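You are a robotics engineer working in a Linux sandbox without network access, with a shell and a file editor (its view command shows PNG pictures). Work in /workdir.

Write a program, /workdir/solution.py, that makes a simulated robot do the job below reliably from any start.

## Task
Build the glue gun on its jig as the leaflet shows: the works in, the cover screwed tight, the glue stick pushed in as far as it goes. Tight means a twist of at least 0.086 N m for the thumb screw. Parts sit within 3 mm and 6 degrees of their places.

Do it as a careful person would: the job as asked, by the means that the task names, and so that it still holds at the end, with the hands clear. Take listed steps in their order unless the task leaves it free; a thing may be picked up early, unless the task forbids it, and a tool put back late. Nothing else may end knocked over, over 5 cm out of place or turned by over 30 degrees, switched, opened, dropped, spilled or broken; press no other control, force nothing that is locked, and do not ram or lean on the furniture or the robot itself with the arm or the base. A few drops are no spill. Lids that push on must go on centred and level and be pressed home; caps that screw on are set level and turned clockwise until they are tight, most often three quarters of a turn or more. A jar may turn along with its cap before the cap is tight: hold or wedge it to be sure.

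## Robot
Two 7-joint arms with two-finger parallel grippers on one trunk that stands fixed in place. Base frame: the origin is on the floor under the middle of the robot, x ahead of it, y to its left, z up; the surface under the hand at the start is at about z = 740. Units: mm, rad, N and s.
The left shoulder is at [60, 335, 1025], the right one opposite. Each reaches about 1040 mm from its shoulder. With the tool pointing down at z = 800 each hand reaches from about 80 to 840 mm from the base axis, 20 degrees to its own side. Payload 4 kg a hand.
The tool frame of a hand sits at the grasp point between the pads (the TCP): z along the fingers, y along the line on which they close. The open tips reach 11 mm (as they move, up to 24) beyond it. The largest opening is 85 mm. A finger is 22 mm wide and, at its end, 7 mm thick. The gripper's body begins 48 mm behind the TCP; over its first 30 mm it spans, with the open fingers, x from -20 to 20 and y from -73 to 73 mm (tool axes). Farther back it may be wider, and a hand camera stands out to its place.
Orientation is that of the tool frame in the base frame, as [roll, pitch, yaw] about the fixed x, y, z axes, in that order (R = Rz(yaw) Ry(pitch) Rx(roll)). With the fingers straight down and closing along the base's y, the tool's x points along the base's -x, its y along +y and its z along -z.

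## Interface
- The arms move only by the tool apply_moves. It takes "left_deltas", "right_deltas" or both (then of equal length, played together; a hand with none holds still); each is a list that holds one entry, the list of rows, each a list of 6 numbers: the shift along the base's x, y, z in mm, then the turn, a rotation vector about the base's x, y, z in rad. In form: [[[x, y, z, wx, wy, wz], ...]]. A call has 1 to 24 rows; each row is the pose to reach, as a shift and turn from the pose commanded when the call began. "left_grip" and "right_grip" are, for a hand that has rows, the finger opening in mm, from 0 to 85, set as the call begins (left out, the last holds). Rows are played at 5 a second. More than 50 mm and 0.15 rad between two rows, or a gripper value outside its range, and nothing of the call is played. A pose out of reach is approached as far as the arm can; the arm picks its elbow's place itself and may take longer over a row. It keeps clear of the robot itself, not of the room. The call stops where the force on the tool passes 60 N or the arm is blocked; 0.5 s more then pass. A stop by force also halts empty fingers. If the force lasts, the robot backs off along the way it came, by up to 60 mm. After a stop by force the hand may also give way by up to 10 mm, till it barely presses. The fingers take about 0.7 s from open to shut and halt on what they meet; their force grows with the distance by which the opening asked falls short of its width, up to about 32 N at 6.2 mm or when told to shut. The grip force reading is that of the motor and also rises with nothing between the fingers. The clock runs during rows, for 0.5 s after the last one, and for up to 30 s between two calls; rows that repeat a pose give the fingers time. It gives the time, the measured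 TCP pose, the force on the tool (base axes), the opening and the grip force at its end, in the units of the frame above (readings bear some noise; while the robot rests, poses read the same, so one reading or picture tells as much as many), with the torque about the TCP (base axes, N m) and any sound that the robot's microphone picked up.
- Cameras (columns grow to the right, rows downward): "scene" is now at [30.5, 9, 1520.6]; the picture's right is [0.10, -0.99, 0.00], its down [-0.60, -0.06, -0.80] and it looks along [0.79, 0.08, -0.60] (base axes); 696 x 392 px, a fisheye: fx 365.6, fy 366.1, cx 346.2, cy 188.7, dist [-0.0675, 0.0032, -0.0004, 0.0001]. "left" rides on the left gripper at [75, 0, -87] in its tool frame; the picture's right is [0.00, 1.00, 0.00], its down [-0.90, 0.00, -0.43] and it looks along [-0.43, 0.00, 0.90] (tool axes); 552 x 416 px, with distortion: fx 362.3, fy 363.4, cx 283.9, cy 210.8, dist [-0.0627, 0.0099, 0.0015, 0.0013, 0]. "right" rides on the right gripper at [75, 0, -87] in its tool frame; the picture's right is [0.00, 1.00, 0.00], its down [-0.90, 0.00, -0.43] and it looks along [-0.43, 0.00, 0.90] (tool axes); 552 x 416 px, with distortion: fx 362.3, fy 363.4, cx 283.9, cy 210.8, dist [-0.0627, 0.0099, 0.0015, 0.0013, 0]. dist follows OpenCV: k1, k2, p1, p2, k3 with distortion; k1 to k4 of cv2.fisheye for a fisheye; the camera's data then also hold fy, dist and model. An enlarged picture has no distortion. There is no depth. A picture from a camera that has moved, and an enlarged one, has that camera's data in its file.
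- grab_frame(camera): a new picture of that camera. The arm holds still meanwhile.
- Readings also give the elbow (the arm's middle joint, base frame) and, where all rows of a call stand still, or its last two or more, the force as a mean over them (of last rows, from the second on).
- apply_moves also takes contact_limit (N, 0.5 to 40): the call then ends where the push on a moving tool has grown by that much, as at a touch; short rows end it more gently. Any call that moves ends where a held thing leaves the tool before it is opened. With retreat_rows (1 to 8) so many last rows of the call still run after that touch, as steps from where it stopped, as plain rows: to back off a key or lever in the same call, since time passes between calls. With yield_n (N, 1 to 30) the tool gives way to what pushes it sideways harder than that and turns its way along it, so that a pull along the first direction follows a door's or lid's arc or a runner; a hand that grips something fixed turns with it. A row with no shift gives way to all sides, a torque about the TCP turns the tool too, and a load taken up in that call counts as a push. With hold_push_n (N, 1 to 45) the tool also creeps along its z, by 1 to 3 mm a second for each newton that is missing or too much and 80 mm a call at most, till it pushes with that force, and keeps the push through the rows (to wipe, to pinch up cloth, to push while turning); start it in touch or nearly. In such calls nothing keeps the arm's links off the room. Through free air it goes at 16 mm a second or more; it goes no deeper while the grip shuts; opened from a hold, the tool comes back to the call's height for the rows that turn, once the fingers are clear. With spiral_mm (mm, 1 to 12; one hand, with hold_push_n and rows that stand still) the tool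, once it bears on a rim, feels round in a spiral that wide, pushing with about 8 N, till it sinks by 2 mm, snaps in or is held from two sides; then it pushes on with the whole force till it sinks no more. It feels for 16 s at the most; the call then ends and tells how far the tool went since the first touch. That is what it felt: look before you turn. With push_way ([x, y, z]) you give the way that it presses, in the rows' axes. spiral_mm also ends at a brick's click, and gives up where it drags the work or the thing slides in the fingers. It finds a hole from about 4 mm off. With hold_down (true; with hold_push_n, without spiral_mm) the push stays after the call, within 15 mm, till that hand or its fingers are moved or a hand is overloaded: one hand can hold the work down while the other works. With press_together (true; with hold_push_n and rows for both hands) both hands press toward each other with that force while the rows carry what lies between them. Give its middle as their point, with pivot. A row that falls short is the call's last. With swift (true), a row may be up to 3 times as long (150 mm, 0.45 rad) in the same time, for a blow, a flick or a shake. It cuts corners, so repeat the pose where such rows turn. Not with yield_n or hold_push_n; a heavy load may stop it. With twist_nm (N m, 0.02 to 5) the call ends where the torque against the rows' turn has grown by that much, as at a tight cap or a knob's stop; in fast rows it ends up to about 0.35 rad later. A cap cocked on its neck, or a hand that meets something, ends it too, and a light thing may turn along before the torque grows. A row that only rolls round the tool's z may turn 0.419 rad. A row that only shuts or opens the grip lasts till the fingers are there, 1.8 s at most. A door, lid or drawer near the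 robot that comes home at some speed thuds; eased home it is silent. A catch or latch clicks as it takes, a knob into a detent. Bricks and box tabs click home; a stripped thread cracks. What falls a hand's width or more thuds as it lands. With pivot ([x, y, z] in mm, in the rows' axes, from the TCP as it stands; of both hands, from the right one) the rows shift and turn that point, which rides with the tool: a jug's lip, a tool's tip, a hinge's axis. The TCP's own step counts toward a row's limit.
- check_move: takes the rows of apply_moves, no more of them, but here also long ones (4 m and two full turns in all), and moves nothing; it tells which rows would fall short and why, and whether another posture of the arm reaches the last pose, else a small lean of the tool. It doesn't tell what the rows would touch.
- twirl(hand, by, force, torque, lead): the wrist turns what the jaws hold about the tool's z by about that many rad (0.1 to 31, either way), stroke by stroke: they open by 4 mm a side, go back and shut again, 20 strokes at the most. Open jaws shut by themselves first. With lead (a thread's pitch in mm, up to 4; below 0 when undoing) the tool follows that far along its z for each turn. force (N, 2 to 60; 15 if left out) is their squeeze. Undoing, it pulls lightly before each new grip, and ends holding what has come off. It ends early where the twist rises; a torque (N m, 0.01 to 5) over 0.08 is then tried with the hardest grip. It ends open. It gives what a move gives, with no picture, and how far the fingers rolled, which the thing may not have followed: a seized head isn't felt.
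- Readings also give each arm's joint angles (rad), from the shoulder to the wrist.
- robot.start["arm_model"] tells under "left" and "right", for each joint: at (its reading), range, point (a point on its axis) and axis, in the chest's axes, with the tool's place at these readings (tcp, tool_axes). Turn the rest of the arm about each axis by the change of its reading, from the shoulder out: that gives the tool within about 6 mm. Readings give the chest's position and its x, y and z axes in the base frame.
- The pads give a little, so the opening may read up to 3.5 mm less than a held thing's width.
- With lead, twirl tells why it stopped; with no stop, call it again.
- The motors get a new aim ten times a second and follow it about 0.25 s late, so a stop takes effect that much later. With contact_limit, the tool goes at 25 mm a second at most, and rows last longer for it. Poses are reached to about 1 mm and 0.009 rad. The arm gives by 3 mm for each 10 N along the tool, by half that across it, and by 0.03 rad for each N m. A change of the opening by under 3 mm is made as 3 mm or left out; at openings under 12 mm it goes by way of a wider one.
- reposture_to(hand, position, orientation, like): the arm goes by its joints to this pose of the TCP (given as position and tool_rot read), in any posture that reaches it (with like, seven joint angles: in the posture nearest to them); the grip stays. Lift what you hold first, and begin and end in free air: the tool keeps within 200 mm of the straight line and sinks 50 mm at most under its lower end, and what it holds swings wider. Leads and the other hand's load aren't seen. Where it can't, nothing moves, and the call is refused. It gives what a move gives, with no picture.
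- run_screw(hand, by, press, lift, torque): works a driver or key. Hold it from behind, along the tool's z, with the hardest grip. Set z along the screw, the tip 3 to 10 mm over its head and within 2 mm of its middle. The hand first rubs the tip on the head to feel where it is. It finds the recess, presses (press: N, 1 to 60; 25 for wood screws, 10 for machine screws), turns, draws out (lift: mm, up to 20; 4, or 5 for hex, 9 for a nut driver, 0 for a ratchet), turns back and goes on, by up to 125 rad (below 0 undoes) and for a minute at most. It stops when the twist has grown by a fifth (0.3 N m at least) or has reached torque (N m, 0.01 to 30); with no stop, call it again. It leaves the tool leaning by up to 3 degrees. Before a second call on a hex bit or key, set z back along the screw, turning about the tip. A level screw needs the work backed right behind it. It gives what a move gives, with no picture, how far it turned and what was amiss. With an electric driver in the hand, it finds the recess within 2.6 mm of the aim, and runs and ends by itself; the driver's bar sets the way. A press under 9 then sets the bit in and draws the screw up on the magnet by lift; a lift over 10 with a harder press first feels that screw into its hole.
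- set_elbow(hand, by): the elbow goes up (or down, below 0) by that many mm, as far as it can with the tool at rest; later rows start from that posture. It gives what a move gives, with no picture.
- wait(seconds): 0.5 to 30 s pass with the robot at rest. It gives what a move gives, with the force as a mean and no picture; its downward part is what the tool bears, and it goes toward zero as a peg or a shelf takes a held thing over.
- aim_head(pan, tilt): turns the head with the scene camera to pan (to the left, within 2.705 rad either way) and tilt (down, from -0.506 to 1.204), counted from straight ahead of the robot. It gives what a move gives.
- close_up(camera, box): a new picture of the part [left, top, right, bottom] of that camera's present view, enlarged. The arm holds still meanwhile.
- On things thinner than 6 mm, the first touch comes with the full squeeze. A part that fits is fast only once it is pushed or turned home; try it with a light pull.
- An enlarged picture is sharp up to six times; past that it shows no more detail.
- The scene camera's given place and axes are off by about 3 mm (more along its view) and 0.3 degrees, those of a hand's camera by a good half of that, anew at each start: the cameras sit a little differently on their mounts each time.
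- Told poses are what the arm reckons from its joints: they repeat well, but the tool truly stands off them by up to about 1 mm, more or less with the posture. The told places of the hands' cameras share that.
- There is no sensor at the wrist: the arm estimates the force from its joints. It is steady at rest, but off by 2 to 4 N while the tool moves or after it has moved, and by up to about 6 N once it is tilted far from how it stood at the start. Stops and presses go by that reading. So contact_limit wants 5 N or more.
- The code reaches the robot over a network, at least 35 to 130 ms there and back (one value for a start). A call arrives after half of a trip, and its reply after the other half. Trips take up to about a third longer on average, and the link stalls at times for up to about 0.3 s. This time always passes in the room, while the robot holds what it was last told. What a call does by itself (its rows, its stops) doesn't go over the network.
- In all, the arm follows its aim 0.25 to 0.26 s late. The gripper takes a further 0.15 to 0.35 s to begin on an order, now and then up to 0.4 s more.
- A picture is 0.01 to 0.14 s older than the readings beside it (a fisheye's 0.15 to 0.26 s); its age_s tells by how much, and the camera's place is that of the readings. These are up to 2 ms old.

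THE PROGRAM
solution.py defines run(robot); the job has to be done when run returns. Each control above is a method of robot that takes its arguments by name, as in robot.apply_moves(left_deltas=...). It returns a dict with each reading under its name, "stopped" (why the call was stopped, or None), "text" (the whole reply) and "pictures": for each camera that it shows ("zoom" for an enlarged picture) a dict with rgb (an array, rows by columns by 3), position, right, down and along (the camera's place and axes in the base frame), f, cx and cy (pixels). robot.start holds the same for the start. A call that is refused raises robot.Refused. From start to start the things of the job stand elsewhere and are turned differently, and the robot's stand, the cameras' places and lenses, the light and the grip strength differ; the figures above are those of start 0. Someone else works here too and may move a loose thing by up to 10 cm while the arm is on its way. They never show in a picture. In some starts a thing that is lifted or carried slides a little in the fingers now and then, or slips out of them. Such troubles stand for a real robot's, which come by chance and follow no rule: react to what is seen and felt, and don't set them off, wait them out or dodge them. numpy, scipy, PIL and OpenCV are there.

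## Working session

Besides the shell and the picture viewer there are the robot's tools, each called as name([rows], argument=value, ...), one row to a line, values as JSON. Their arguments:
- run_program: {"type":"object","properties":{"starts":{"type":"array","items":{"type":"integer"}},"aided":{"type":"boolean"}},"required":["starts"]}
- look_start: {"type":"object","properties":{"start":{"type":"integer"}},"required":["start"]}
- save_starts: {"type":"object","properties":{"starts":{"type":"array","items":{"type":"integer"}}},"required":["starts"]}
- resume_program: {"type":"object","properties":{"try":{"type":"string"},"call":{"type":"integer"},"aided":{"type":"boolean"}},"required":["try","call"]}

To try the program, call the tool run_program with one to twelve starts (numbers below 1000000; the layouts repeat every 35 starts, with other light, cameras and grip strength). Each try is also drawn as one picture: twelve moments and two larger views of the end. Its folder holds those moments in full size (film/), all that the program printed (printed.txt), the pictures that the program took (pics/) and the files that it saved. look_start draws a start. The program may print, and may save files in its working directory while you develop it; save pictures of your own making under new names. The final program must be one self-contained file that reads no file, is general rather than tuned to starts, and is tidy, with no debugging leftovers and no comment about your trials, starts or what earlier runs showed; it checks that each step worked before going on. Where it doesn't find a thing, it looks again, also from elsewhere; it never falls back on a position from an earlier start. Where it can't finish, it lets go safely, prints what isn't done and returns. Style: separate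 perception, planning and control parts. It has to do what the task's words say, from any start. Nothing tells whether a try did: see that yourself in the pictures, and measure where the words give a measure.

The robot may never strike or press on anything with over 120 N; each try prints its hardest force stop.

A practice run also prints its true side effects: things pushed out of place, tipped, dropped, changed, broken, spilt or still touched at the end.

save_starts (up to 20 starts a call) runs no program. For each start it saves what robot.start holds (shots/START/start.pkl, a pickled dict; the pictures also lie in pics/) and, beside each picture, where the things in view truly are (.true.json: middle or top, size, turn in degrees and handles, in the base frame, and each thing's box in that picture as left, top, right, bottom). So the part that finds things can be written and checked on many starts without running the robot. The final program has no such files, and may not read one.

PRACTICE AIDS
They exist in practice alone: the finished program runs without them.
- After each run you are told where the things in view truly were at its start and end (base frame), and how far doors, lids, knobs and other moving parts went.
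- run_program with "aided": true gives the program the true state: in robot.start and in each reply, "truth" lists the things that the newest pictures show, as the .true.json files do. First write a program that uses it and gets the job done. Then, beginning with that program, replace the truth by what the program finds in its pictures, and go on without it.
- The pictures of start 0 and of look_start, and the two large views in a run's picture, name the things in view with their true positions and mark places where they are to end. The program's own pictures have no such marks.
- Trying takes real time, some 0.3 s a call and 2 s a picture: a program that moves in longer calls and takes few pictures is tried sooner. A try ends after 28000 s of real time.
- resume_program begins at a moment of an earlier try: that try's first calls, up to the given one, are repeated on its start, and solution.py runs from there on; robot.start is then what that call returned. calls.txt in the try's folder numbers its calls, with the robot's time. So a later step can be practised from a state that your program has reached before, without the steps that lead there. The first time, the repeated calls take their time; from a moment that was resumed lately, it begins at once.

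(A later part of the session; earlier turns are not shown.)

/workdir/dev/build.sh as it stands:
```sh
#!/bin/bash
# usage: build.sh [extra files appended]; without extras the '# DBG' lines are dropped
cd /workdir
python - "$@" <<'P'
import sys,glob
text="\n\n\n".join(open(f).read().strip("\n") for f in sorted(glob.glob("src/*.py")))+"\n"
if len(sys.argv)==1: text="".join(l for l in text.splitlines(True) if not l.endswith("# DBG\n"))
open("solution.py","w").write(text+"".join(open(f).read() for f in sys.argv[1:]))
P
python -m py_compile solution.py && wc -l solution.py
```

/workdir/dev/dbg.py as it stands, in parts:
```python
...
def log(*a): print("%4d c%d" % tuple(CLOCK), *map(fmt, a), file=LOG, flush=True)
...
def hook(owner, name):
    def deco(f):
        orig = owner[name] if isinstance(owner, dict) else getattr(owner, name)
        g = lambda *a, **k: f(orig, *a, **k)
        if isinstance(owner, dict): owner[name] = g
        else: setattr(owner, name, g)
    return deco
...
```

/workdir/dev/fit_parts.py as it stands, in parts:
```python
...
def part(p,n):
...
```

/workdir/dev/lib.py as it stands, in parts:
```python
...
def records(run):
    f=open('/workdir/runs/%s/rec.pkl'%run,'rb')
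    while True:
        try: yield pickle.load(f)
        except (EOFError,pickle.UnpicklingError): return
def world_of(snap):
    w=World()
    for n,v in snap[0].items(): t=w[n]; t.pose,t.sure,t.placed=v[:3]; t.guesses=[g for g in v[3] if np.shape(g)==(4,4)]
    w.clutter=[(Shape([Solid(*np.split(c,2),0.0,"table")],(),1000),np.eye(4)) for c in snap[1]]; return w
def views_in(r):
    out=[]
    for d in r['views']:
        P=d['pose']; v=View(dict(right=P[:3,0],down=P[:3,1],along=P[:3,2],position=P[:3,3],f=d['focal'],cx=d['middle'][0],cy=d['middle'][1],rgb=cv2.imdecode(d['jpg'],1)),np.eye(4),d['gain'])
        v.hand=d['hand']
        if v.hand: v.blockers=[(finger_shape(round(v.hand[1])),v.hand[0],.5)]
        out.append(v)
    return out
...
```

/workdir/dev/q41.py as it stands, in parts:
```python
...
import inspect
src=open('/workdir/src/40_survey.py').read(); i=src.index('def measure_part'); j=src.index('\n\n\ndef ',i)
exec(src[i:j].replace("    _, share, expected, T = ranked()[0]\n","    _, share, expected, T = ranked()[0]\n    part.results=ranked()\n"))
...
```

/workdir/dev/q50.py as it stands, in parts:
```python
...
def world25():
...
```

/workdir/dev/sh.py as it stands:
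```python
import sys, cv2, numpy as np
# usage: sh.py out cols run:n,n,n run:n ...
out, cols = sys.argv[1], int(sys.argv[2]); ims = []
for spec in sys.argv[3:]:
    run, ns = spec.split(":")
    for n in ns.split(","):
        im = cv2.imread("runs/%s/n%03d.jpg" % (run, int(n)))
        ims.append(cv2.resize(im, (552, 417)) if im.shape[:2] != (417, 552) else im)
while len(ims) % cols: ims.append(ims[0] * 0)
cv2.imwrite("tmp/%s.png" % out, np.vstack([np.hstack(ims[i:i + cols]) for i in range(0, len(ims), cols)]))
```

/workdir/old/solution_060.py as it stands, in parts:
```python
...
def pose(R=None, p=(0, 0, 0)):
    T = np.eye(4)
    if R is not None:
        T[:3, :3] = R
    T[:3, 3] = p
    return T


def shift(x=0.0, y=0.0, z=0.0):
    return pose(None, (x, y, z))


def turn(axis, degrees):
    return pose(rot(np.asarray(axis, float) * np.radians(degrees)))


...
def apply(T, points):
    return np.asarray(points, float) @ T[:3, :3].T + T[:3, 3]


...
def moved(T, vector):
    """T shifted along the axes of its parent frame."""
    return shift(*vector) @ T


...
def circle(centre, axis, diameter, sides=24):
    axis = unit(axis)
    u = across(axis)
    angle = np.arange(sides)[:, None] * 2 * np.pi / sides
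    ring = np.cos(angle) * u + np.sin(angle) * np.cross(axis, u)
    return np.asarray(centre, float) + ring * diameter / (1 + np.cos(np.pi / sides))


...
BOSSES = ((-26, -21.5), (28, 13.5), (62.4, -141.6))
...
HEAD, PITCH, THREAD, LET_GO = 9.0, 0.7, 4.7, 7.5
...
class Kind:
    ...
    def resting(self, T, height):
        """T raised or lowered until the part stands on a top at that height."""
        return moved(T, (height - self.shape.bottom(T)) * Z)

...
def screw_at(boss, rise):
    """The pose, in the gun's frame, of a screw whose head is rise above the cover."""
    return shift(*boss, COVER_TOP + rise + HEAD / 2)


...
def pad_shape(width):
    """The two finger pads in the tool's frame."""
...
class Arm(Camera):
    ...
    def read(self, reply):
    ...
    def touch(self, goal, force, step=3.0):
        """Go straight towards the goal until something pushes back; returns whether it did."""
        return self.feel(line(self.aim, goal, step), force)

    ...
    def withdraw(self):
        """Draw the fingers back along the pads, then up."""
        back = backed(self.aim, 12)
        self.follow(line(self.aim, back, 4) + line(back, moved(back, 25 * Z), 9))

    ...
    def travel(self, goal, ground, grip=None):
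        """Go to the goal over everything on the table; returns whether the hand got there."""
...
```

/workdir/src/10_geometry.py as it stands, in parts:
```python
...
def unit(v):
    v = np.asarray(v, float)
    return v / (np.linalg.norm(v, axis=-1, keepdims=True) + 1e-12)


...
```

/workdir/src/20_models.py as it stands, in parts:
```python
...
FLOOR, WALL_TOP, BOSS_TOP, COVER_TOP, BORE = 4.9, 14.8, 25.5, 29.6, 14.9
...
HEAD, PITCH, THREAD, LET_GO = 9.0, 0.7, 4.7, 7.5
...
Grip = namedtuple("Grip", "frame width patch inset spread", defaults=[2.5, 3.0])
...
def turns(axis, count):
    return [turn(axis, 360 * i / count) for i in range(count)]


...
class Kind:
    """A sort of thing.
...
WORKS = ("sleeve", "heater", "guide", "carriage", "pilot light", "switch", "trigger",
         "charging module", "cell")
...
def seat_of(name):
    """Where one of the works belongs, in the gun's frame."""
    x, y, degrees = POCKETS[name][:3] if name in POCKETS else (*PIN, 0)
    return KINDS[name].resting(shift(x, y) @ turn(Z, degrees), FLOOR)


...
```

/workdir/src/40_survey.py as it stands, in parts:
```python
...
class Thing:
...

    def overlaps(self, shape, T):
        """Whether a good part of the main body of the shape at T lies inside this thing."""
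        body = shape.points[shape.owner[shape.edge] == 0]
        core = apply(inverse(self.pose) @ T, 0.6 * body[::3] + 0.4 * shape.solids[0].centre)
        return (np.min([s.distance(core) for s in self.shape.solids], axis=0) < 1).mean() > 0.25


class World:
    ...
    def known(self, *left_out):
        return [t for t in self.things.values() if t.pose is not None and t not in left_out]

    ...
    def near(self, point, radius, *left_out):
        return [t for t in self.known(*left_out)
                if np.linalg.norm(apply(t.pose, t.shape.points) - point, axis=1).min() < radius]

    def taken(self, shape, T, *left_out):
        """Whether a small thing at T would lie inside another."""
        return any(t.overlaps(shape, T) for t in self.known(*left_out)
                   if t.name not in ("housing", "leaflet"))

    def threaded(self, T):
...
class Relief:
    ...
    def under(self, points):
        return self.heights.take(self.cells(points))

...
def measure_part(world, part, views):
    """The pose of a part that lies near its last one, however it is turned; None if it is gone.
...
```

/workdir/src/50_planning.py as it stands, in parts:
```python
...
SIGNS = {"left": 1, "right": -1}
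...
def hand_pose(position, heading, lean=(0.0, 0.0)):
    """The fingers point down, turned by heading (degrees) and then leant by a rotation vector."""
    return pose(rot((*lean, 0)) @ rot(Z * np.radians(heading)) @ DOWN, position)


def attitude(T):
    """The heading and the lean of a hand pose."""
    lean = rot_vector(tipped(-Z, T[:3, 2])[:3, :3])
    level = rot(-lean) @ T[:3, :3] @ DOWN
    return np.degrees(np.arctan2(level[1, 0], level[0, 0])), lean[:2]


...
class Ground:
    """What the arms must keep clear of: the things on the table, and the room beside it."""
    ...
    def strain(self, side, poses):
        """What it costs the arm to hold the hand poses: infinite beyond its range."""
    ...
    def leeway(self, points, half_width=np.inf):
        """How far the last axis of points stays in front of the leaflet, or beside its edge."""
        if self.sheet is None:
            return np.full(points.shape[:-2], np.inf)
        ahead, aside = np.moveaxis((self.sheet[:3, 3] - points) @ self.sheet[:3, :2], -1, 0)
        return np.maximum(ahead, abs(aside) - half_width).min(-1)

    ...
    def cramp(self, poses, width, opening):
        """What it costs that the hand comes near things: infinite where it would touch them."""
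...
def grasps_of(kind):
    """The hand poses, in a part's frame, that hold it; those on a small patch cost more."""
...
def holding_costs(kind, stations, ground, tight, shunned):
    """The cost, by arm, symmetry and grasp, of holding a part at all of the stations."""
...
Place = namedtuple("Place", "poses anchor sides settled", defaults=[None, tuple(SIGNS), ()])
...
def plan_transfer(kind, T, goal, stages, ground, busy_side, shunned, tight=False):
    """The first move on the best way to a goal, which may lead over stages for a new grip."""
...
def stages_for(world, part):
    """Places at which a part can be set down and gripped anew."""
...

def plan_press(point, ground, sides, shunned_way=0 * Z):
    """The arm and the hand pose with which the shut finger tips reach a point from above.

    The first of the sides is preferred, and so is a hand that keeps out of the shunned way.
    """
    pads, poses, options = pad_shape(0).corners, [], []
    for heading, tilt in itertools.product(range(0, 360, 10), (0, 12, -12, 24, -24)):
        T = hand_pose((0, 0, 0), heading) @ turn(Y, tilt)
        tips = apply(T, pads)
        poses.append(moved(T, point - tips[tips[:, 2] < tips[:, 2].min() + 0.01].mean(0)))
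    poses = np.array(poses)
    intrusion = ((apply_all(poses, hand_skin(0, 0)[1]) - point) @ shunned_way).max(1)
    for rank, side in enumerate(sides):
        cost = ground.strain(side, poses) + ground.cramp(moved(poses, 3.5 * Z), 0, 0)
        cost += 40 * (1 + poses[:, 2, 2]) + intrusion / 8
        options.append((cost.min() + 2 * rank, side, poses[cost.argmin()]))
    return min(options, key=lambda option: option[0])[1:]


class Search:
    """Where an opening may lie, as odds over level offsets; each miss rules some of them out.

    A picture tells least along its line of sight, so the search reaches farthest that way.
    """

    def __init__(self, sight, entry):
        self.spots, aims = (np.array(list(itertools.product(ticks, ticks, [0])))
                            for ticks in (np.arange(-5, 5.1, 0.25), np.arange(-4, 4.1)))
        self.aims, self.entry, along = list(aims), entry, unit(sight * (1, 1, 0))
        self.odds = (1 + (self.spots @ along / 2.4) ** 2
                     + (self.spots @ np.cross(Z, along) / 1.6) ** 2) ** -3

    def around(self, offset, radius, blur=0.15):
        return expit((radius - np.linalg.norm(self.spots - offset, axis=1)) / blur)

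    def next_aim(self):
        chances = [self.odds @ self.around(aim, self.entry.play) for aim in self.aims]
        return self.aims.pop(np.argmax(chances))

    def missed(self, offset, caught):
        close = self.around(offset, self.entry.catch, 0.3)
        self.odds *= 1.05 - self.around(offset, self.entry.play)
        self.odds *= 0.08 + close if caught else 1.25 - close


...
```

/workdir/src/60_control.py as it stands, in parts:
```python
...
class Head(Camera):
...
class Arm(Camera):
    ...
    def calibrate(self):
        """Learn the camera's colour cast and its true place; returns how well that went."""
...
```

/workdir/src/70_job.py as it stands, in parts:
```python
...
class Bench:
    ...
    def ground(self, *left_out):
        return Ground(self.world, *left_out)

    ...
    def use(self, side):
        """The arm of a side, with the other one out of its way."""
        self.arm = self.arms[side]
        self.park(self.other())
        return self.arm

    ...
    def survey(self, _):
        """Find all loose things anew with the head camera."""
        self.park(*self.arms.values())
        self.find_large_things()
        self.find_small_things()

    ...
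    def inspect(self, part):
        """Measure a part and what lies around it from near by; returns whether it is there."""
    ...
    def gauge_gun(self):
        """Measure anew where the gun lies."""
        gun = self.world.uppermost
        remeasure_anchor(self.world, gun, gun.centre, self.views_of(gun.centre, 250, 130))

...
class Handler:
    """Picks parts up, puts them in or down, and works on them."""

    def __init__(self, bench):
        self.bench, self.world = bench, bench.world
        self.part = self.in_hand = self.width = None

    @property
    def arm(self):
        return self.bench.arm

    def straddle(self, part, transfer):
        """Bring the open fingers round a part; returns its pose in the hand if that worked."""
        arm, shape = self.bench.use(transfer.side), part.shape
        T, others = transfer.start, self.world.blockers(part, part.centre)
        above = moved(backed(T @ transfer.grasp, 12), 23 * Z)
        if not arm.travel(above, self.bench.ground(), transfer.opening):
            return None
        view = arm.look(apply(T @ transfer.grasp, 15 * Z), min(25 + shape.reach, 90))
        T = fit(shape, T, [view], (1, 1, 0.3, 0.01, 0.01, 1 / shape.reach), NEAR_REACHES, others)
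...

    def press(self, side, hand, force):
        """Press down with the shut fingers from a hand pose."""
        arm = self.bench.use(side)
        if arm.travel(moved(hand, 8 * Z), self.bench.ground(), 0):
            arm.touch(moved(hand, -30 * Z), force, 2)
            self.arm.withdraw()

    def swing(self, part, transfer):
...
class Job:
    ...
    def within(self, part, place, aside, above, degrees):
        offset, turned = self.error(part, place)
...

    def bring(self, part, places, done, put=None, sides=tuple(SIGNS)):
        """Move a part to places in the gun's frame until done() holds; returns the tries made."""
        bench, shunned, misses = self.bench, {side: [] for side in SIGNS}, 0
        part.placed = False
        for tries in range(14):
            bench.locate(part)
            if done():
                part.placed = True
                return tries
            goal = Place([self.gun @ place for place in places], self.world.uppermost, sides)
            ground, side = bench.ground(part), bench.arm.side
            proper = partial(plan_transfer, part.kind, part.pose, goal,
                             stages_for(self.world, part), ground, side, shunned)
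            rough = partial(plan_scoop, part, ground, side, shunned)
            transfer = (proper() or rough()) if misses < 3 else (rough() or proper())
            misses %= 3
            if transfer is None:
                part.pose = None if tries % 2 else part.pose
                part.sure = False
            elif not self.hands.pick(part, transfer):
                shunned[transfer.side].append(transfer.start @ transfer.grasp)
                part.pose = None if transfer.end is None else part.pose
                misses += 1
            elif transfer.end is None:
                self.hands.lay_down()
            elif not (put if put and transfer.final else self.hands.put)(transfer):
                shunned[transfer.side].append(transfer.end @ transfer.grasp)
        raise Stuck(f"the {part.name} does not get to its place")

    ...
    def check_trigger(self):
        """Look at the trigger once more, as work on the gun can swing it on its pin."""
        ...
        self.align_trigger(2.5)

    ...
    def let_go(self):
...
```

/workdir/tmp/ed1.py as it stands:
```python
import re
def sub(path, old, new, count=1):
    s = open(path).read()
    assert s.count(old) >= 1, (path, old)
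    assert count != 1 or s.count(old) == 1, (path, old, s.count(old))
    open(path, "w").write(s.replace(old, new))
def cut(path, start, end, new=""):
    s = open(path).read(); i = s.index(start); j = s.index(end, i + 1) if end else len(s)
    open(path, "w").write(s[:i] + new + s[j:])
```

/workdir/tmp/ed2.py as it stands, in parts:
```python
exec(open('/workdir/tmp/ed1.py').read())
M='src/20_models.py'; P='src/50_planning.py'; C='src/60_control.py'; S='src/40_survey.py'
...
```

```bash
cd /workdir
cat > tmp/e60.py <<'E'
exec(open('/workdir/tmp/ed1.py').read())
S,P,J='/workdir/src/40_survey.py','/workdir/src/50_planning.py','/workdir/src/70_job.py'
sub(S,'''        """Whether a small thing at T would lie inside another."""
        return any(t.overlaps(shape, T) for t in self.known(*left_out)
                   if t.name not in ("housing", "leaflet"))
''','''        """Whether a small thing at T would lie inside another, which cannot have swung aside."""
        return any(t.overlaps(shape, T) for t in self.known(*left_out)
                   if t.name not in ("housing", "leaflet") and not t.swings)
''')
sub(S,'''    def overlaps(self, shape, T):''','''    @property
    def swings(self):
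        return self.name == "trigger" and self.placed

    def overlaps(self, shape, T):''')
sub(P,'''def plan_press(point, ground, sides, shunned_way=0 * Z):
    """The arm and the hand pose with which the shut finger tips reach a point from above.

    The first of the sides is preferred, and so is a hand that keeps out of the shunned way.
    """
    pads, poses, options = pad_shape(0).corners, [], []
    for heading, tilt in itertools.product(range(0, 360, 10), (0, 12, -12, 24, -24)):
        T = hand_pose((0, 0, 0), heading) @ turn(Y, tilt)
        tips = apply(T, pads)
        poses.append(moved(T, point - tips[tips[:, 2] < tips[:, 2].min() + 0.01].mean(0)))
    poses = np.array(poses)
''','''def tip_poses(point):
    """The hand poses in which the shut finger tips rest on a point."""
    pads, poses = pad_shape(0).corners, []
    for heading, tilt in itertools.product(range(0, 360, 10), (0, 12, -12, 24, -24)):
        T = hand_pose((0, 0, 0), heading) @ turn(Y, tilt)
        tips = apply(T, pads)
        poses.append(moved(T, point - tips[tips[:, 2] < tips[:, 2].min() + 0.01].mean(0)))
    return np.array(poses)


def plan_press(point, ground, sides, shunned_way=0 * Z):
    """The arm and the hand pose with which the shut finger tips reach a point from above.

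    The first of the sides is preferred, and so is a hand that keeps out of the shunned way.
    """
    poses, options = tip_poses(point), []
''')
sub(P,'''class Search:''','''# The shut finger tips bear on a part from the pose hand and draw it along the level vector way.
Drag = namedtuple("Drag", "side hand way cost")


def plan_drag(part, ground):
    """The best way to draw a part into the open from a nook that leaves no room for a grip."""
    points, shares, best = apply(part.pose, part.shape.points), np.linspace(0, 1, 8)[:, None], None
    poses = tip_poses(points[points[:, 2] > points[:, 2].max() - 2].mean(0))
    for way in circle(0 * Z, Z, 80, 24):
        passed = points + (shares * way)[:, None]
        rubbing = (ground.reliefs[0].under(passed) > passed[..., 2] + 3).mean(1)
        crowding = (ground.reliefs[-1].under(passed[-1]) > points[:, 2] + 11).mean()
        if rubbing.max() > rubbing[0] + 0.15 or ground.leeway(passed[-1], 216) < 25:
            continue
        costs = np.mean([ground.cramp(moved(poses, step + 2 * Z), 0, 0) for step in shares * way], 0)
        costs += 100 * rubbing.mean() + 20 * crowding + way[0] / 20
        for side in SIGNS:
            cost = costs + ground.strain(side, poses) + ground.strain(side, moved(poses, way))
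            if cost.min() < (best.cost if best else np.inf):
                best = Drag(side, poses[cost.argmin()], way, cost.min())
    return best


class Search:''')
sub(J,'''    def press(self, side, hand, force):
        """Press down with the shut fingers from a hand pose."""
        arm = self.bench.use(side)
        if arm.travel(moved(hand, 8 * Z), self.bench.ground(), 0):
            arm.touch(moved(hand, -30 * Z), force, 2)
            self.arm.withdraw()
''','''    def press(self, side, hand, force, way=None):
        """Press down with the shut fingers from a hand pose; given a way, they then move along it."""
        arm = self.bench.use(side)
        if arm.travel(moved(hand, 8 * Z), self.bench.ground(), 0):
            if arm.touch(moved(hand, -30 * Z), force, 2) and way is not None:
                arm.touch(moved(arm.aim, way - Z), 12)
            arm.withdraw()

    def drag(self, part):
        """Draw a part out of a nook with the finger tips; returns whether there was a way."""
        for thing in self.world.near(part.centre, part.shape.reach + 20, part):
            if thing.swings:
                self.bench.inspect(thing)
        drag = plan_drag(part, self.bench.ground(part))
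        if drag:
            self.press(drag.side, drag.hand, 6, drag.way)
            part.pose = moved(part.pose, drag.way)
        return bool(drag)
''')
sub(J,'''        bench, shunned, misses = self.bench, {side: [] for side in SIGNS}, 0
''','''        bench, shunned, misses, blocked = self.bench, {side: [] for side in SIGNS}, 0, 0
''')
sub(J,'''                part.pose = None if tries % 2 else part.pose
                part.sure = False
''','''                blocked, part.sure = blocked + 1, False
                if not (blocked > 2 and self.hands.drag(part)) and tries % 2:
                    part.pose = None
''')
E
python tmp/e60.py && cat >> dev/dbg.py <<'E'
@hook(G, "plan_drag")
def _(f, *a): p = f(*a); log(" DRAG", p and (p.side, attitude(p.hand), p.way, p.cost)); return p
E
cat > dev/q52.py <<'E'
__name__='x'; exec(open('/workdir/dev/q50.py').read())
for ang,y,x in ((-25,16.5,675),(-15,14,675),(-2,4.5,671),(-15,14,660)):
    w=world25(); s,tr=w['screw 3'],w['trigger']; tr.pose=tr.pose@turn(Z,ang)
    s.pose=s.kind.resting(shift(x,y)@turn(Y,90),752)
    t=time.time(); d=plan_drag(s,Ground(w,s)); print(ang,d and (d.side,attitude(d.hand),d.way,d.cost),time.time()-t)
    if d:
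        s.pose=moved(s.pose,d.way); sh={k:[] for k in SIGNS}
        p=plan_transfer(s.kind,s.pose,Place([w['housing'].pose@screw_at(BOSSES[2],LET_GO)],w['cover']),stages_for(w,s),Ground(w,s),'left',sh); print('   then',p and (p.side,p.width,p.final,p.cost))
E
OMP_NUM_THREADS=1 python dev/q52.py; awk '$1>355 && $1<420' runs/060_start25/calls.txt | awk '{printf "%s:%s:%s ", $1,$2,substr($4,1,2)}'; echo; grep -c "SCOOP None" runs/0[45]*/log.txt | grep -v ":0"
```

```text
-25 ('left', (np.float64(70.0), array([-0.197,  0.072])), array([-40.172,   0.   ,   0.   ]), np.float64(0.2696867974929822)) 0.7117795944213867
   then ('left', np.float64(3.8), np.False_, np.float64(22.591572186426845))
-15 None 0.4707498550415039
-2 None 0.4476473331451416
-15 ('left', (np.float64(59.99999999999999), array([-0.181,  0.105])), array([-40.172,   0.   ,   0.   ]), np.float64(-1.7835918910316075)) 0.5959372520446777
   then ('left', np.float64(3.8), np.False_, np.float64(22.591572186426845))
356:821.8:cl 357:824.3:ap 358:825.5:ap 359:827.0:ap 360:828.8:ap 361:830.2:ap 362:832.0:ap 363:834.0:ap 364:834.1:cl 365:838.0:ap 366:838.0:cl 367:844.2:ap 368:844.2:cl 369:845.3:cl 370:845.7:cl 371:846.1:cl 372:847.2:cl 373:847.5:cl 374:847.8:cl 375:848.7:cl 376:849.2:cl 377:849.7:cl 378:849.8:cl 379:849.9:cl 380:850.0:cl 381:850.2:cl 382:850.3:cl 383:850.4:cl 384:854.4:cl 385:854.5:cl 386:854.7:cl 387:854.8:cl 388:855.0:cl 389:855.1:cl 390:855.2:cl 391:857.2:cl 392:857.3:cl 393:857.4:cl 394:857.6:cl 395:857.7:cl 396:857.8:cl 397:857.9:cl 398:866.1:ap 399:866.1:cl 400:871.2:ap 401:874.2:ap 402:874.3:cl 403:895.1:ap 404:896.2:ap 405:896.3:cl 406:898.7:ap 407:900.1:ap 408:901.7:ap 409:905.0:ap 410:905.0:cl 411:906.1:ap 412:908.5:ap 413:909.5:ap 414:911.0:ap 415:912.8:ap 416:914.7:ap 417:914.8:cl 418:918.7:ap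 419:918.8:cl 
runs/041_start10/log.txt:8
runs/053_start79/log.txt:27
runs/053_start80/log.txt:12
runs/053_start85/log.txt:28
runs/058_start143/log.txt:27
runs/058_start146/log.txt:25
runs/059_start154/log.txt:3
```

```bash
cd /workdir && cat > tmp/e61.py <<'E'
exec(open('/workdir/tmp/ed1.py').read())
S,P,J='/workdir/src/40_survey.py','/workdir/src/50_planning.py','/workdir/src/70_job.py'
sub(P,'''def tip_poses(point):
    """The hand poses in which the shut finger tips rest on a point."""
    pads, poses = pad_shape(0).corners, []
    for heading, tilt in itertools.product(range(0, 360, 10), (0, 12, -12, 24, -24)):
        T = hand_pose((0, 0, 0), heading) @ turn(Y, tilt)
''','''def tip_poses(point, slants=(0,)):
    """The hand poses in which the shut finger tips rest on a point."""
    pads, poses = pad_shape(0).corners, []
    for heading, tilt, slant in itertools.product(range(0, 360, 10), (0, 12, -12, 24, -24), slants):
        T = hand_pose((0, 0, 0), heading) @ turn(Y, tilt) @ turn(X, slant)
''')
sub(P,'''    poses = tip_poses(points[points[:, 2] > points[:, 2].max() - 2].mean(0))
''','''    poses = tip_poses(points[points[:, 2] > points[:, 2].max() - 2].mean(0), (0, 15, -15))
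''')
sub(P,'''        costs = np.mean([ground.cramp(moved(poses, step + 2 * Z), 0, 0) for step in shares * way], 0)
        costs += 100 * rubbing.mean() + 20 * crowding + way[0] / 20
''','''        costs = sum(ground.cramp(moved(poses, step + 2 * Z), 0, 0) for step in shares * way) / 4
        costs += 100 * rubbing.mean() + 20 * crowding + way[0] / 20 + 20 * (1 + poses[:, 2, 2])
''')
sub(J,'''"""Press down with the shut fingers from a hand pose; given a way, they then move along it."""''','''"""Press down with the shut fingers from a hand pose, then move along a way if given."""''')
E
python tmp/e61.py; sed -i 's/(-15,14,675)/(-15,11.5,675),(-25,16.5,680)/' dev/q52.py; OMP_NUM_THREADS=1 python dev/q52.py
```

```text
-25 ('left', (np.float64(-158.4144708477014), array([-0.318,  0.102])), array([-40.172,   0.   ,   0.   ]), np.float64(0.9733262080635632)) 2.0974180698394775
   then ('left', np.float64(3.8), np.False_, np.float64(22.591572186426845))
-15 None 1.9186222553253174
-25 ('left', (np.float64(160.0), array([-0.246,  0.09 ])), array([-40.172,   0.   ,   0.   ]), np.float64(5.7328883367377115)) 1.7390153408050537
   then ('left', np.float64(3.8), np.False_, np.float64(22.591572186426845))
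-2 None 1.4719977378845215
-15 ('left', (np.float64(150.0), array([0., 0.])), array([-40.172,   0.   ,   0.   ]), np.float64(-1.2085918910316076)) 2.50789475440979
   then ('left', np.float64(3.8), np.False_, np.float64(22.591572186426845))
```

```bash
cd /workdir && cat > dev/q53.py <<'E'
__name__='x'; exec(open('/workdir/dev/q50.py').read())
for ang,y,x in ((-15,11.5,675),(-2,4.5,671)):
    w=world25(); s,tr=w['screw 3'],w['trigger']; tr.pose=tr.pose@turn(Z,ang)
    s.pose=s.kind.resting(shift(x,y)@turn(Y,90),752); g=Ground(w,s)
    points=apply(s.pose,s.shape.points); poses=tip_poses(points[points[:, 2] > points[:, 2].max() - 2].mean(0), (0, 15, -15))
    for a in (0,15,30,45):
        way=40*np.array([-np.cos(np.radians(a)),np.sin(np.radians(a)),0]); sh=np.linspace(0,1,8)[:,None]; passed=points+(sh*way)[:,None]
        print(ang,a,(g.reliefs[0].under(passed) > passed[..., 2] + 3).mean(1),[int(np.isfinite(g.cramp(moved(poses,st+2*Z),0,0)).sum()) for st in sh*way])
E
OMP_NUM_THREADS=1 python dev/q53.py
```

```text
-15 0 [0.109 0.029 0.    0.    0.    0.    0.    0.   ] [14, 106, 226, 348, 470, 522, 538, 540]
-15 15 [0.109 0.074 0.049 0.025 0.    0.    0.    0.   ] [14, 90, 174, 284, 364, 488, 534, 540]
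-15 30 [0.109 0.137 0.162 0.107 0.02  0.    0.    0.   ] [14, 36, 28, 30, 136, 338, 482, 532]
-15 45 [0.109 0.182 0.236 0.236 0.164 0.012 0.    0.   ] [14, 6, 4, 0, 6, 56, 328, 488]
-2 0 [0.092 0.039 0.037 0.068 0.027 0.    0.    0.   ] [2, 22, 54, 134, 232, 294, 338, 380]
-2 15 [0.092 0.105 0.08  0.012 0.    0.    0.    0.   ] [2, 10, 38, 200, 396, 512, 540, 540]
-2 30 [0.092 0.158 0.121 0.047 0.    0.    0.    0.   ] [2, 4, 18, 82, 304, 430, 522, 540]
-2 45 [0.092 0.199 0.223 0.158 0.02  0.    0.    0.   ] [2, 0, 8, 8, 42, 310, 462, 526]
```

```bash
cd /workdir && cat > tmp/e62.py <<'E'
exec(open('/workdir/tmp/ed1.py').read())
P='/workdir/src/50_planning.py'
cut(P,'def plan_drag','class Search','''def plan_drag(part, ground):
    """The best way to draw a part into the open from a nook that leaves no room for a grip."""
    points, shares, best = apply(part.pose, part.shape.points), np.linspace(0, 1, 6)[:, None], None
    centred = tip_poses(points[points[:, 2] > points[:, 2].max() - 2].mean(0), (0, 15, -15))
    for way, lead in itertools.product(circle(0 * Z, Z, 80, 24), (0, 4)):
        passed, poses = points + (shares * way)[:, None], moved(centred, lead * unit(way))
        rubbing = (ground.reliefs[0].under(passed) > passed[..., 2] + 3).mean(1)
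        crowding = (ground.reliefs[-1].under(passed[-1]) > points[:, 2] + 11).mean()
        if rubbing.max() > rubbing[0] + 0.15 or ground.leeway(passed[-1], 216) < 25:
            continue
        costs = sum(ground.cramp(moved(poses, step + 2 * Z), 0, 0) for step in shares * way) / 3
        costs += 100 * rubbing.mean() + 20 * (crowding + 1 + poses[:, 2, 2]) + way[0] / 20 + lead
        for side in SIGNS:
            cost = costs + ground.strain(side, poses) + ground.strain(side, moved(poses, way))
            if cost.min() < (best.cost if best else np.inf):
                best = Drag(side, poses[cost.argmin()], way, cost.min())
    return best


''')
E
python tmp/e62.py; OMP_NUM_THREADS=1 python dev/q52.py
cat > dev/x60.py <<'E'
def experiment(job):
    b, w = job.bench, job.world
    for arm in b.arms.values(): arm.calibrate()
    b.head = Head(b.robot)
    Gn = shift(739.6, 21.3, 752) @ turn(Z, -90)
    w['housing'].pose = w['jig'].pose = Gn; w['housing'].placed = True
    for n in WORKS: w[n].pose = Gn @ seat_of(n); w[n].placed = w[n].sure = True
    w['cover'].pose = Gn @ shift(z=COVER_TOP); w['cover'].placed = True
    b.survey(None); b.gauge_gun()
    s = min([s for s in w.screws if s.pose is not None], key=lambda s: np.linalg.norm(s.centre - (670, 14, 760)))
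    log("nook screw", s.centre)
    job.bring(s, [screw_at(BOSSES[2], LET_GO)], lambda: job.within(s, screw_at(BOSSES[2], 0), 5, 12, 20))
    job.check_trigger(); job.let_go()
E
dev/build.sh dev/dbg.py dev/x60.py
```

```text
-25 ('left', (np.float64(-158.4144708477014), array([-0.318,  0.102])), array([-40.172,   0.   ,   0.   ]), np.float64(1.4660857709050936)) 3.417121410369873
   then ('left', np.float64(3.8), np.False_, np.float64(22.591572186426845))
-15 ('left', (np.float64(160.0), array([0., 0.])), array([-40.172,   0.   ,   0.   ]), np.float64(6.632850667411258)) 2.566869020462036
   then ('left', np.float64(3.8), np.False_, np.float64(22.591572186426845))
-25 ('left', (np.float64(180.0), array([-0.262,  0.   ])), array([-40.172,   0.   ,   0.   ]), np.float64(7.034640217066807)) 2.412843704223633
   then ('left', np.float64(3.8), np.False_, np.float64(22.591572186426845))
-2 ('right', (np.float64(83.20584796657306), array([0.45 , 0.194])), array([-40.172,   0.   ,   0.   ]), np.float64(12.281951310049237)) 2.1147611141204834
   then ('left', np.float64(3.8), np.False_, np.float64(24.32664162524196))
-15 ('left', (np.float64(150.0), array([0., 0.])), array([-40.172,   0.   ,   0.   ]), np.float64(-1.2752585576982742)) 3.3919613361358643
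   then ('left', np.float64(3.8), np.False_, np.float64(22.591572186426845))
2873 solution.py
```

resume_program(try="060_start25", call=367, aided=false)

```text
start 25: the program crashed; ended at 844 s after 0 calls; force stops 0; side effects: none; picture: runs/061_start25/film.png
truly, at the start (base frame, mm): heater middle [765.0, 202.0, 758.0], turned -99.0 degrees; red stick sleeve middle [642.0, 294.0, 758.0], turned 172.0 degrees; white feed carriage middle [716.0, 269.0, 758.0], turned -55.0 degrees; black stick guide middle [697.0, 192.0, 758.0], turned 92.0 degrees; glue gun trigger middle [511.0, 154.0, 748.0], turned 76.0 degrees; power switch middle [698.0, 368.0, 746.0], turned 10.0 degrees; pilot light module middle [733.0, 329.0, 761.0], turned -85.0 degrees; battery cell middle [524.0, 256.0, 749.0], turned -121.0 degrees; charging module middle [654.0, 332.0, 757.0], turned 106.0 degrees; glue gun cover middle [666.0, -228.0, 755.0], turned -90.0 degrees; long glue stick middle [799.0, -225.0, 763.0], turned -90.0 degrees; thumb screw middle [590.0, -110.0, 748.0], turned -19.0 degrees; thumb screw middle [593.0, -195.0, 761.0], turned -90.0 degrees; thumb screw middle [555.0, -256.0, 748.0], turned -86.0 degrees; right gun parts board middle [688.0, -225.0, 752.0], turned -90.0 degrees; left gun parts board middle [678.0, 260.0, 748.0], turned -90.0 degrees
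truly, at the end (base frame, mm): heater middle [741.0, 98.0, 767.0], turned -90.0 degrees; red stick sleeve middle [741.0, 49.0, 767.0], turned -90.0 degrees; white feed carriage middle [740.0, 18.0, 767.0], turned -90.0 degrees; black stick guide middle [741.0, -32.0, 767.0], turned 90.0 degrees; glue gun trigger middle [687.0, 30.0, 765.0], turned -114.0 degrees; power switch middle [717.0, -25.0, 771.0], turned -90.0 degrees; pilot light module middle [720.0, -1.0, 770.0], turned -90.0 degrees; battery cell middle [667.0, -29.0, 766.0], turned 101.0 degrees; charging module middle [619.0, -37.0, 766.0], turned -79.0 degrees; glue gun cover middle [674.0, 22.0, 774.0], turned -90.0 degrees; long glue stick middle [799.0, -225.0, 763.0], turned -90.0 degrees; thumb screw middle [555.0, -256.0, 748.0], turned -86.0 degrees; denim shorts middle [647.0, 614.0, 773.0], its own corners (two of the hem, then the upper outer ends) [[637.0, 569.0, 741.0], [767.0, 577.0, 741.0], [765.0, 682.0, 746.0], [617.0, 707.0, 742.0]], the middle of its top edge [723.0, 634.0, 741.0], 18% lying open
Traceback (most recent call last):
  File "solution.py", line 2855, in run
    job = make_job(Spy(robot)); JOB.append(job)
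  File "solution.py", line 2848, in make_job
    if not RESUME: return Job(robot)
                          ~~~^^^^^^^
  File "solution.py", line 2487, in __init__
    self.bench = Bench(robot)
                 ~~~~~^^^^^^^
  File "solution.py", line 2027, in __init__
    self.arms = {side: Arm(robot, side) for side in SIGNS}
                       ~~~^^^^^^^^^^^^^
  File "solution.py", line 1883, in __init__
    super().__init__(robot, side)
    ~~~~~~~~~~~~~~~~^^^^^^^^^^^^^
  File "solution.py", line 1842, in __init__
    self.lens = robot.start["pictures"][name]
                ~~~~~~~~~~~~~~~~~~~~~~~^^^^^^
KeyError: 'left'
```

```bash
cd /workdir && cat >> dev/x60.py <<'E'
def make_job(robot):
    robot.start["pictures"] = {n: robot.grab_frame(camera=n)["pictures"][n] for n in ("left", "right", "scene")}
    return Job(robot)
E
dev/build.sh dev/dbg.py dev/x60.py
```

```text
2876 solution.py
```

resume_program(try="060_start25", call=367, aided=false)

```text
start 25: the program ran to its end; ended at 1266 s after 220 calls; force stops 0; side effects: none; picture: runs/062_start25/film.png
truly, at the start (base frame, mm): heater middle [765.0, 202.0, 758.0], turned -99.0 degrees; red stick sleeve middle [642.0, 294.0, 758.0], turned 172.0 degrees; white feed carriage middle [716.0, 269.0, 758.0], turned -55.0 degrees; black stick guide middle [697.0, 192.0, 758.0], turned 92.0 degrees; glue gun trigger middle [511.0, 154.0, 748.0], turned 76.0 degrees; power switch middle [698.0, 368.0, 746.0], turned 10.0 degrees; pilot light module middle [733.0, 329.0, 761.0], turned -85.0 degrees; battery cell middle [524.0, 256.0, 749.0], turned -121.0 degrees; charging module middle [654.0, 332.0, 757.0], turned 106.0 degrees; glue gun cover middle [666.0, -228.0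, 755.0], turned -90.0 degrees; long glue stick middle [799.0, -225.0, 763.0], turned -90.0 degrees; thumb screw middle [590.0, -110.0, 748.0], turned -19.0 degrees; thumb screw middle [593.0, -195.0, 761.0], turned -90.0 degrees; thumb screw middle [555.0, -256.0, 748.0], turned -86.0 degrees; right gun parts board middle [688.0, -225.0, 752.0], turned -90.0 degrees; left gun parts board middle [678.0, 260.0, 748.0], turned -90.0 degrees
truly, at the end (base frame, mm): glue gun trigger middle [687.0, 22.0, 765.0], turned -92.0 degrees; power switch middle [717.0, -25.0, 771.0], turned -90.0 degrees; pilot light module middle [719.0, -2.0, 770.0], turned -90.0 degrees; glue gun cover middle [673.0, 22.0, 774.0], turned -90.0 degrees; long glue stick middle [799.0, -225.0, 763.0], turned -90.0 degrees; thumb screw middle [666.0, 8.0, 760.0], turned 47.0 degrees; thumb screw middle [555.0, -256.0, 748.0], turned -86.0 degrees; denim shorts middle [647.0, 614.0, 773.0], its own corners (two of the hem, then the upper outer ends) [[637.0, 569.0, 741.0], [767.0, 577.0, 741.0], [765.0, 682.0, 746.0], [617.0, 707.0, 742.0]], the middle of its top edge [723.0, 634.0, 741.0], 18% lying open; yellow backdrop cloth middle [682.0, -607.0, 767.0], its own corners [[619.0, -503.0, 741.0], [684.0, -563.0, 741.0], [743.0, -661.0, 769.0], [722.0, -554.0, 757.0]], 18% lying open
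t 1265 calls 220 real 552 cpu 199 MB 412
```

```bash
cd /workdir; grep -v -E "anchor|find_large|    at" runs/062_start25/log.txt | cut -c1-230; grep -A8 " press" runs/062_start25/log.txt | cut -c1-150
```

```text
 847 c8 calibrate left 0.79 [-0.5 -3.2 -3.4 -0.1  0.   0. ] [1.4 1.5 1.5]
 853 c13 calibrate right 0.79 [-1.3 -0.6  5.2 -0.2 -0.   0.1] [0.5 0.5 0.5]
 858 c44 find_parts ((stick [ 795. -230.  768.] (296 57 39)) (screw 1 [ 554. -261.  748.] (57 11 10)) (screw 2 [671.  12. 760.] (52 11 10)) (screw 3 [ 593. -200.  761.] (51 11 10)))
 884 c48 nook screw [671.4  11.7 760. ]
 890 c52   measure screw 2 ok (0.70 0.59 False) at [672.3  17.  759.3] moved [ 0.9  5.3 -0.7] up (0.00 1.00 -0.00) (n0 n1)
 890 c52  plan screw NONE 19.2s
 890 c52  plan screw NONE 37.5s
 890 c52  SCOOP None
 927 c56   measure screw 2 ok (0.57 0.46 True) at [674.7  16.1 767.6] moved [ 2.4 -0.9  8.3] up (0.00 1.00 -0.07) (n2 n3)
 927 c56  plan screw NONE 15.7s
 927 c56  plan screw NONE 31.7s
 927 c56  SCOOP None
 961 c87 find_parts ((stick [ 794. -231.  768.] (288 56 42)) (screw 1 [ 554. -261.  748.] (57 15 14)) (screw 2 [671.  12. 760.] (52 15 14)) (screw 3 [ 593. -200.  761.] (51 15 14)))
 986 c91   measure screw 2 ok (0.62 0.83 True) at [671.8  17.3 758.5] moved [ 0.4  5.6 -1.5] up (0.00 1.00 0.00) (n4 n5)
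 986 c91  plan screw NONE 16.3s
 986 c91  plan screw NONE 33.3s
 986 c91  SCOOP None
1023 c95   measure trigger ok (0.56 1.29 False) at [688.9  30.  764.8] moved [-0.2  9.1 -1.1] up (-0.01 0.05 1.00) (n6 n7)
1023 c95  DRAG (left (150.00 [0. 0.]) [-40.2   0.    0. ] 2.59)
1023 c95  press
1042 c103   measure screw 2 NOTFOUND (0.50 0.38 True) at [631.6  17.3 758.5] moved [0. 0. 0.] up (0.00 1.00 0.00) (n8 n9)
1048 c134 find_parts ((stick [ 794. -231.  768.] (289 56)) (screw 1 [ 554. -261.  748.] (57 15 14)) (screw 2 [ 593. -200.  761.] (51 15 14)) (screw 3 [670.   8. 760.] (48 15 13)))
1075 c138   measure screw 2 ok (0.66 0.74 False) at [ 594.  -194.9  761.2] moved [ 1.4  5.  -0.3] up (-0.00 0.00 1.00) (n10 n11)
1075 c138  plan screw (right 16.00 final 4.83 0 0) 2.5s
1096 c145  pick ((0.68 24.36) (0.97 0.45)) width 16.00 
1103 c148   held ((0.76 21.49) (0.77 22.14)) [ 0.7 -0.1  0.2 -0.3 -1.   0. ] n12
1107 c150   lower -1.88 xy [-0.1 -0.2  0.   0.1 -0.1] F [-0.6 -0.3 -0.7]
1116 c157   measure screw 2 ok (0.70 0.58 False) at [598.7 -40.3 783.8] moved [-0.1 -0.  -0.8] up (0.00 0.00 1.00) (n13 n14)
1116 c157   error screw 2 ([ 0.4 -0.2  4.8] [0. 0. 0.]) 
1124 c161   measure trigger ok (0.37 1.15 False) at [687.9  30.3 764.4] moved [ 0.  -0.1 -0.4] up (-0.01 0.05 1.00) (n15 n16)
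1124 c161   error trigger ([-0.2 -0.  -0.4] [  3.    0.3 -23. ]) 
1124 c161  plan lever (right 15 final 6.23 3 3) 0.4s
1124 c161  swing
1146 c170   measure trigger ok (0.36 1.19 False) at [687.4  26.7 764.6] moved [-0.3 -3.   0.2] up (-0.01 0.05 1.00) (n17 n18)
1146 c170   error trigger ([-0.1 -0.1 -0.1] [  3.    0.4 -15.3]) 
1146 c170  plan lever (right 15 final 6.80 2 2) 0.1s
1146 c170  swing
1166 c179   measure trigger ok (0.41 1.19 False) at [687.2  23.8 764.6] moved [ 0.  -2.6  0. ] up (-0.01 0.05 1.00) (n19 n20)
1166 c179   error trigger ([-0.1 -0.1 -0.1] [ 3.   0.6 -8.4]) 
1166 c179  plan lever (left 15 final 7.50 2 2) 0.1s
1166 c179  swing
1189 c189   measure trigger ok (0.50 0.77 False) at [688.1  23.  764.4] moved [ 0.1 -0.6 -0.2] up (-0.01 0.05 1.00) (n21 n22)
1189 c189   error trigger ([-0.1 -0.  -0.4] [ 2.9  0.7 -6.9]) 
1189 c189  plan lever (left 15 final 13.95 12 12) 0.1s
1189 c189  swing
1213 c199   measure trigger ok (0.48 1.08 False) at [688.   24.  764.5] moved [-0.1  1.   0.2] up (-0.01 0.05 1.00) (n23 n24)
1213 c199   error trigger ([-0.1 -0.  -0.2] [ 3.   0.6 -9.4]) 
1213 c199  plan lever (left 15 final 15.70 22 22) 0.2s
1213 c199  swing
1233 c208   measure trigger ok (0.49 0.71 False) at [688.1  22.  764.6] moved [ 0.2 -2.   0.1] up (-0.01 0.05 1.00) (n25 n26)
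1233 c208   error trigger ([-0.  -0.  -0.1] [ 2.9  0.7 -4.5]) 
1233 c208  plan lever (right 15 final 16.53 22 22) 0.1s
1233 c208  swing
1259 c219   measure trigger ok (0.40 1.16 False) at [687.4  21.4 764.1] moved [ 0.1 -0.7 -0.6] up (-0.02 0.05 1.00) (n27 n28)
1259 c219   error trigger ([-0.2 -0.1 -0.7] [ 2.9  0.8 -2.4]) 
1265 c220 == end
1023 c95  press
1031 c97     at [  7.9 -63.   39.7] F [-0.5  1.6  3.5] stop
1034 c98     at [   8.  -103.3   38.6] F [-0.1  2.1  0. ] 
1036 c99     at [   8.2 -103.7   75.4] F [-0.8  1.4 -0.5] 
1042 c103   anchor cover (0.71 188.21) [-0.1  0.1  0. ] rise 0.36 
1042 c103   measure screw 2 NOTFOUND (0.50 0.38 True) at [631.6  17.3 758.5] moved [0. 0. 0.] up (0.00 1.00 0.00) (n8 n9)
1048 c108 find_large right board ([ 686. -231.  752.] [ 686. -231.  752.] [ 686. -231.  752.])
1048 c111 find_large left board ([678. 253. 748.] [678. 253. 748.] [678. 253. 748.])
1048 c113 find_large leaflet ([915. -11. 872.] [915. -11. 872.])
```

```bash
cd /workdir && python dev/sh.py a 3 062_start25:4,5,6,7,8,9
```

```text
(no output)
```

View /workdir/tmp/a.png

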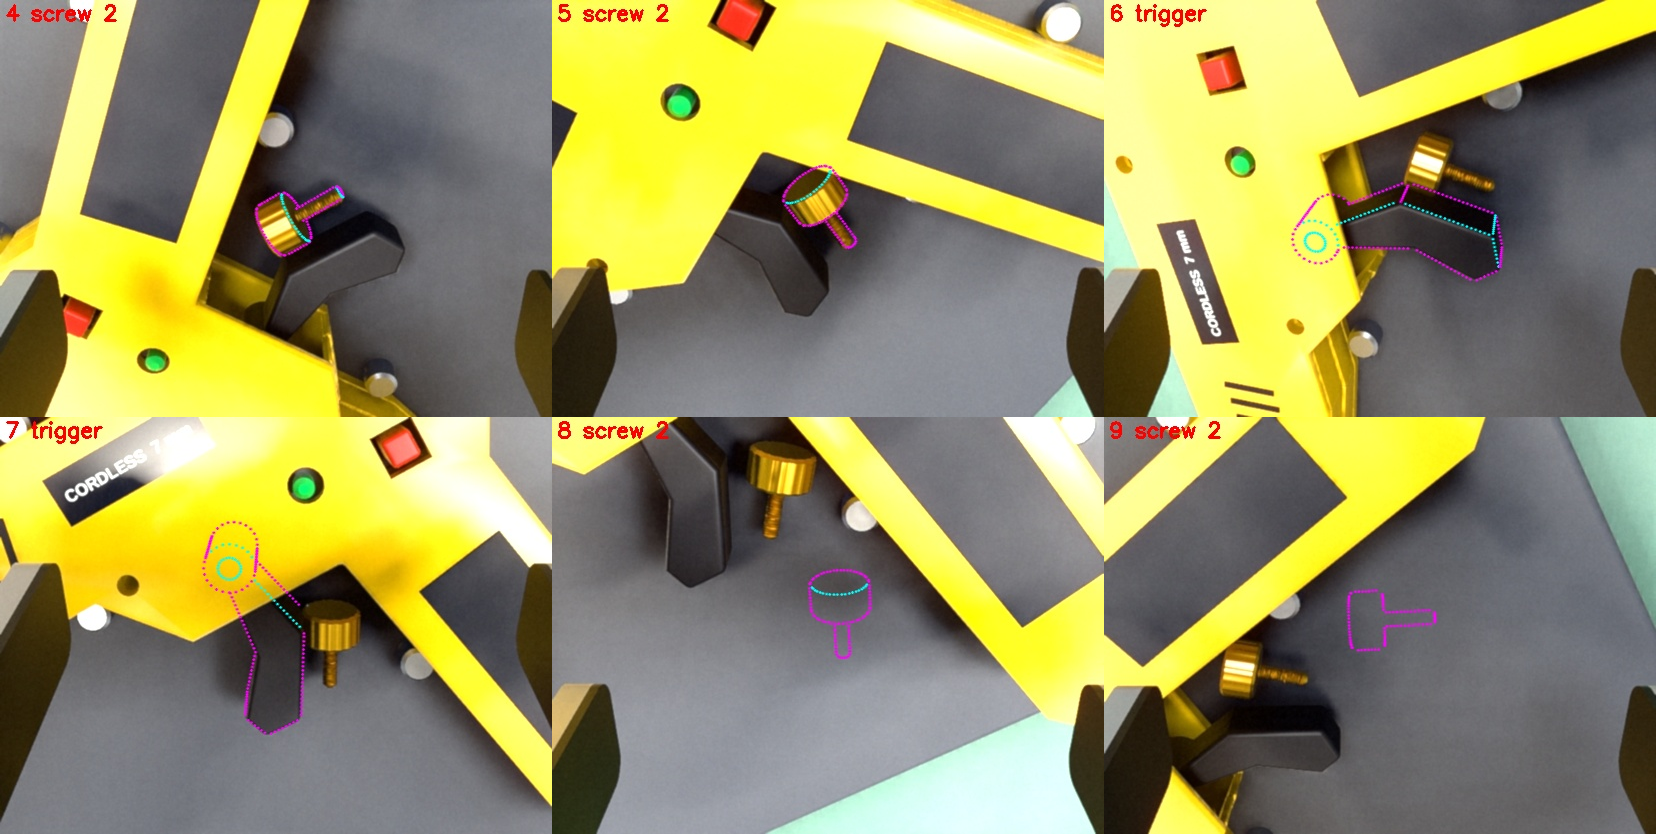

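```bash
cd /workdir && cat > dev/q54.py <<'E'
exec(open('/workdir/dev/lib.py').read())
rs=[r for r in records('062_start25')]
r=[r for r in rs if r['what']=='part' and r['name']=='trigger'][0]; w=world_of(r['world']); s=w['screw 2']; tr=w['trigger']; T0=s.pose.copy()
tr.pose=measure_part(w,tr,views_in(r)); P=tr.pose
k=Kind('screw',s.shape,turns(Z,24),(Z,-Z,X),[Grip(turn(X,90),HEAD,(5.2,5.2),6.0,6.0)],Z)
g=grasps_of(k); print(len(g.poses),len(grasps_of(s.kind).poses),np.sort(g.costs)[[0,10,-1]])
sh={a:[] for a in SIGNS}; s.kind=k
cases=[(P,T0),(P,moved(T0,(0,-3.5,0))),(P,moved(T0,(4,-3.5,0)))]+[(w['housing'].pose@seat_of('trigger')@turn(Z,a),k.resting(shift(x,y)@turn(Y,90),752)) for a,y,x in ((-25,16.5,675),(-15,11.5,675),(-2,4.5,671),(-15,14,660))]
for A,T in cases:
    tr.pose,s.pose=A,T; t=time.time()
    take=holding_costs(k,[T],Ground(w,s),True,sh)
    p=plan_transfer(k,T,Place([w['housing'].pose@screw_at(BOSSES[2],LET_GO)],w['cover']),stages_for(w,s),Ground(w,s),'left',sh)
    print(np.isfinite(take).sum(),take.min(),p and (p.side,p.width,p.final,p.cost),time.time()-t)
E
OMP_NUM_THREADS=1 python dev/q54.py
```

```text
232 3830 [18.051 18.301 46.64 ]
0 inf None 2.1956369876861572
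0 inf None 1.9764361381530762
0 inf None 2.014561891555786
0 inf None 2.47938871383667
0 inf None 2.2513906955718994
0 inf None 2.3355515003204346
58 6.0 None 3.073564052581787
```

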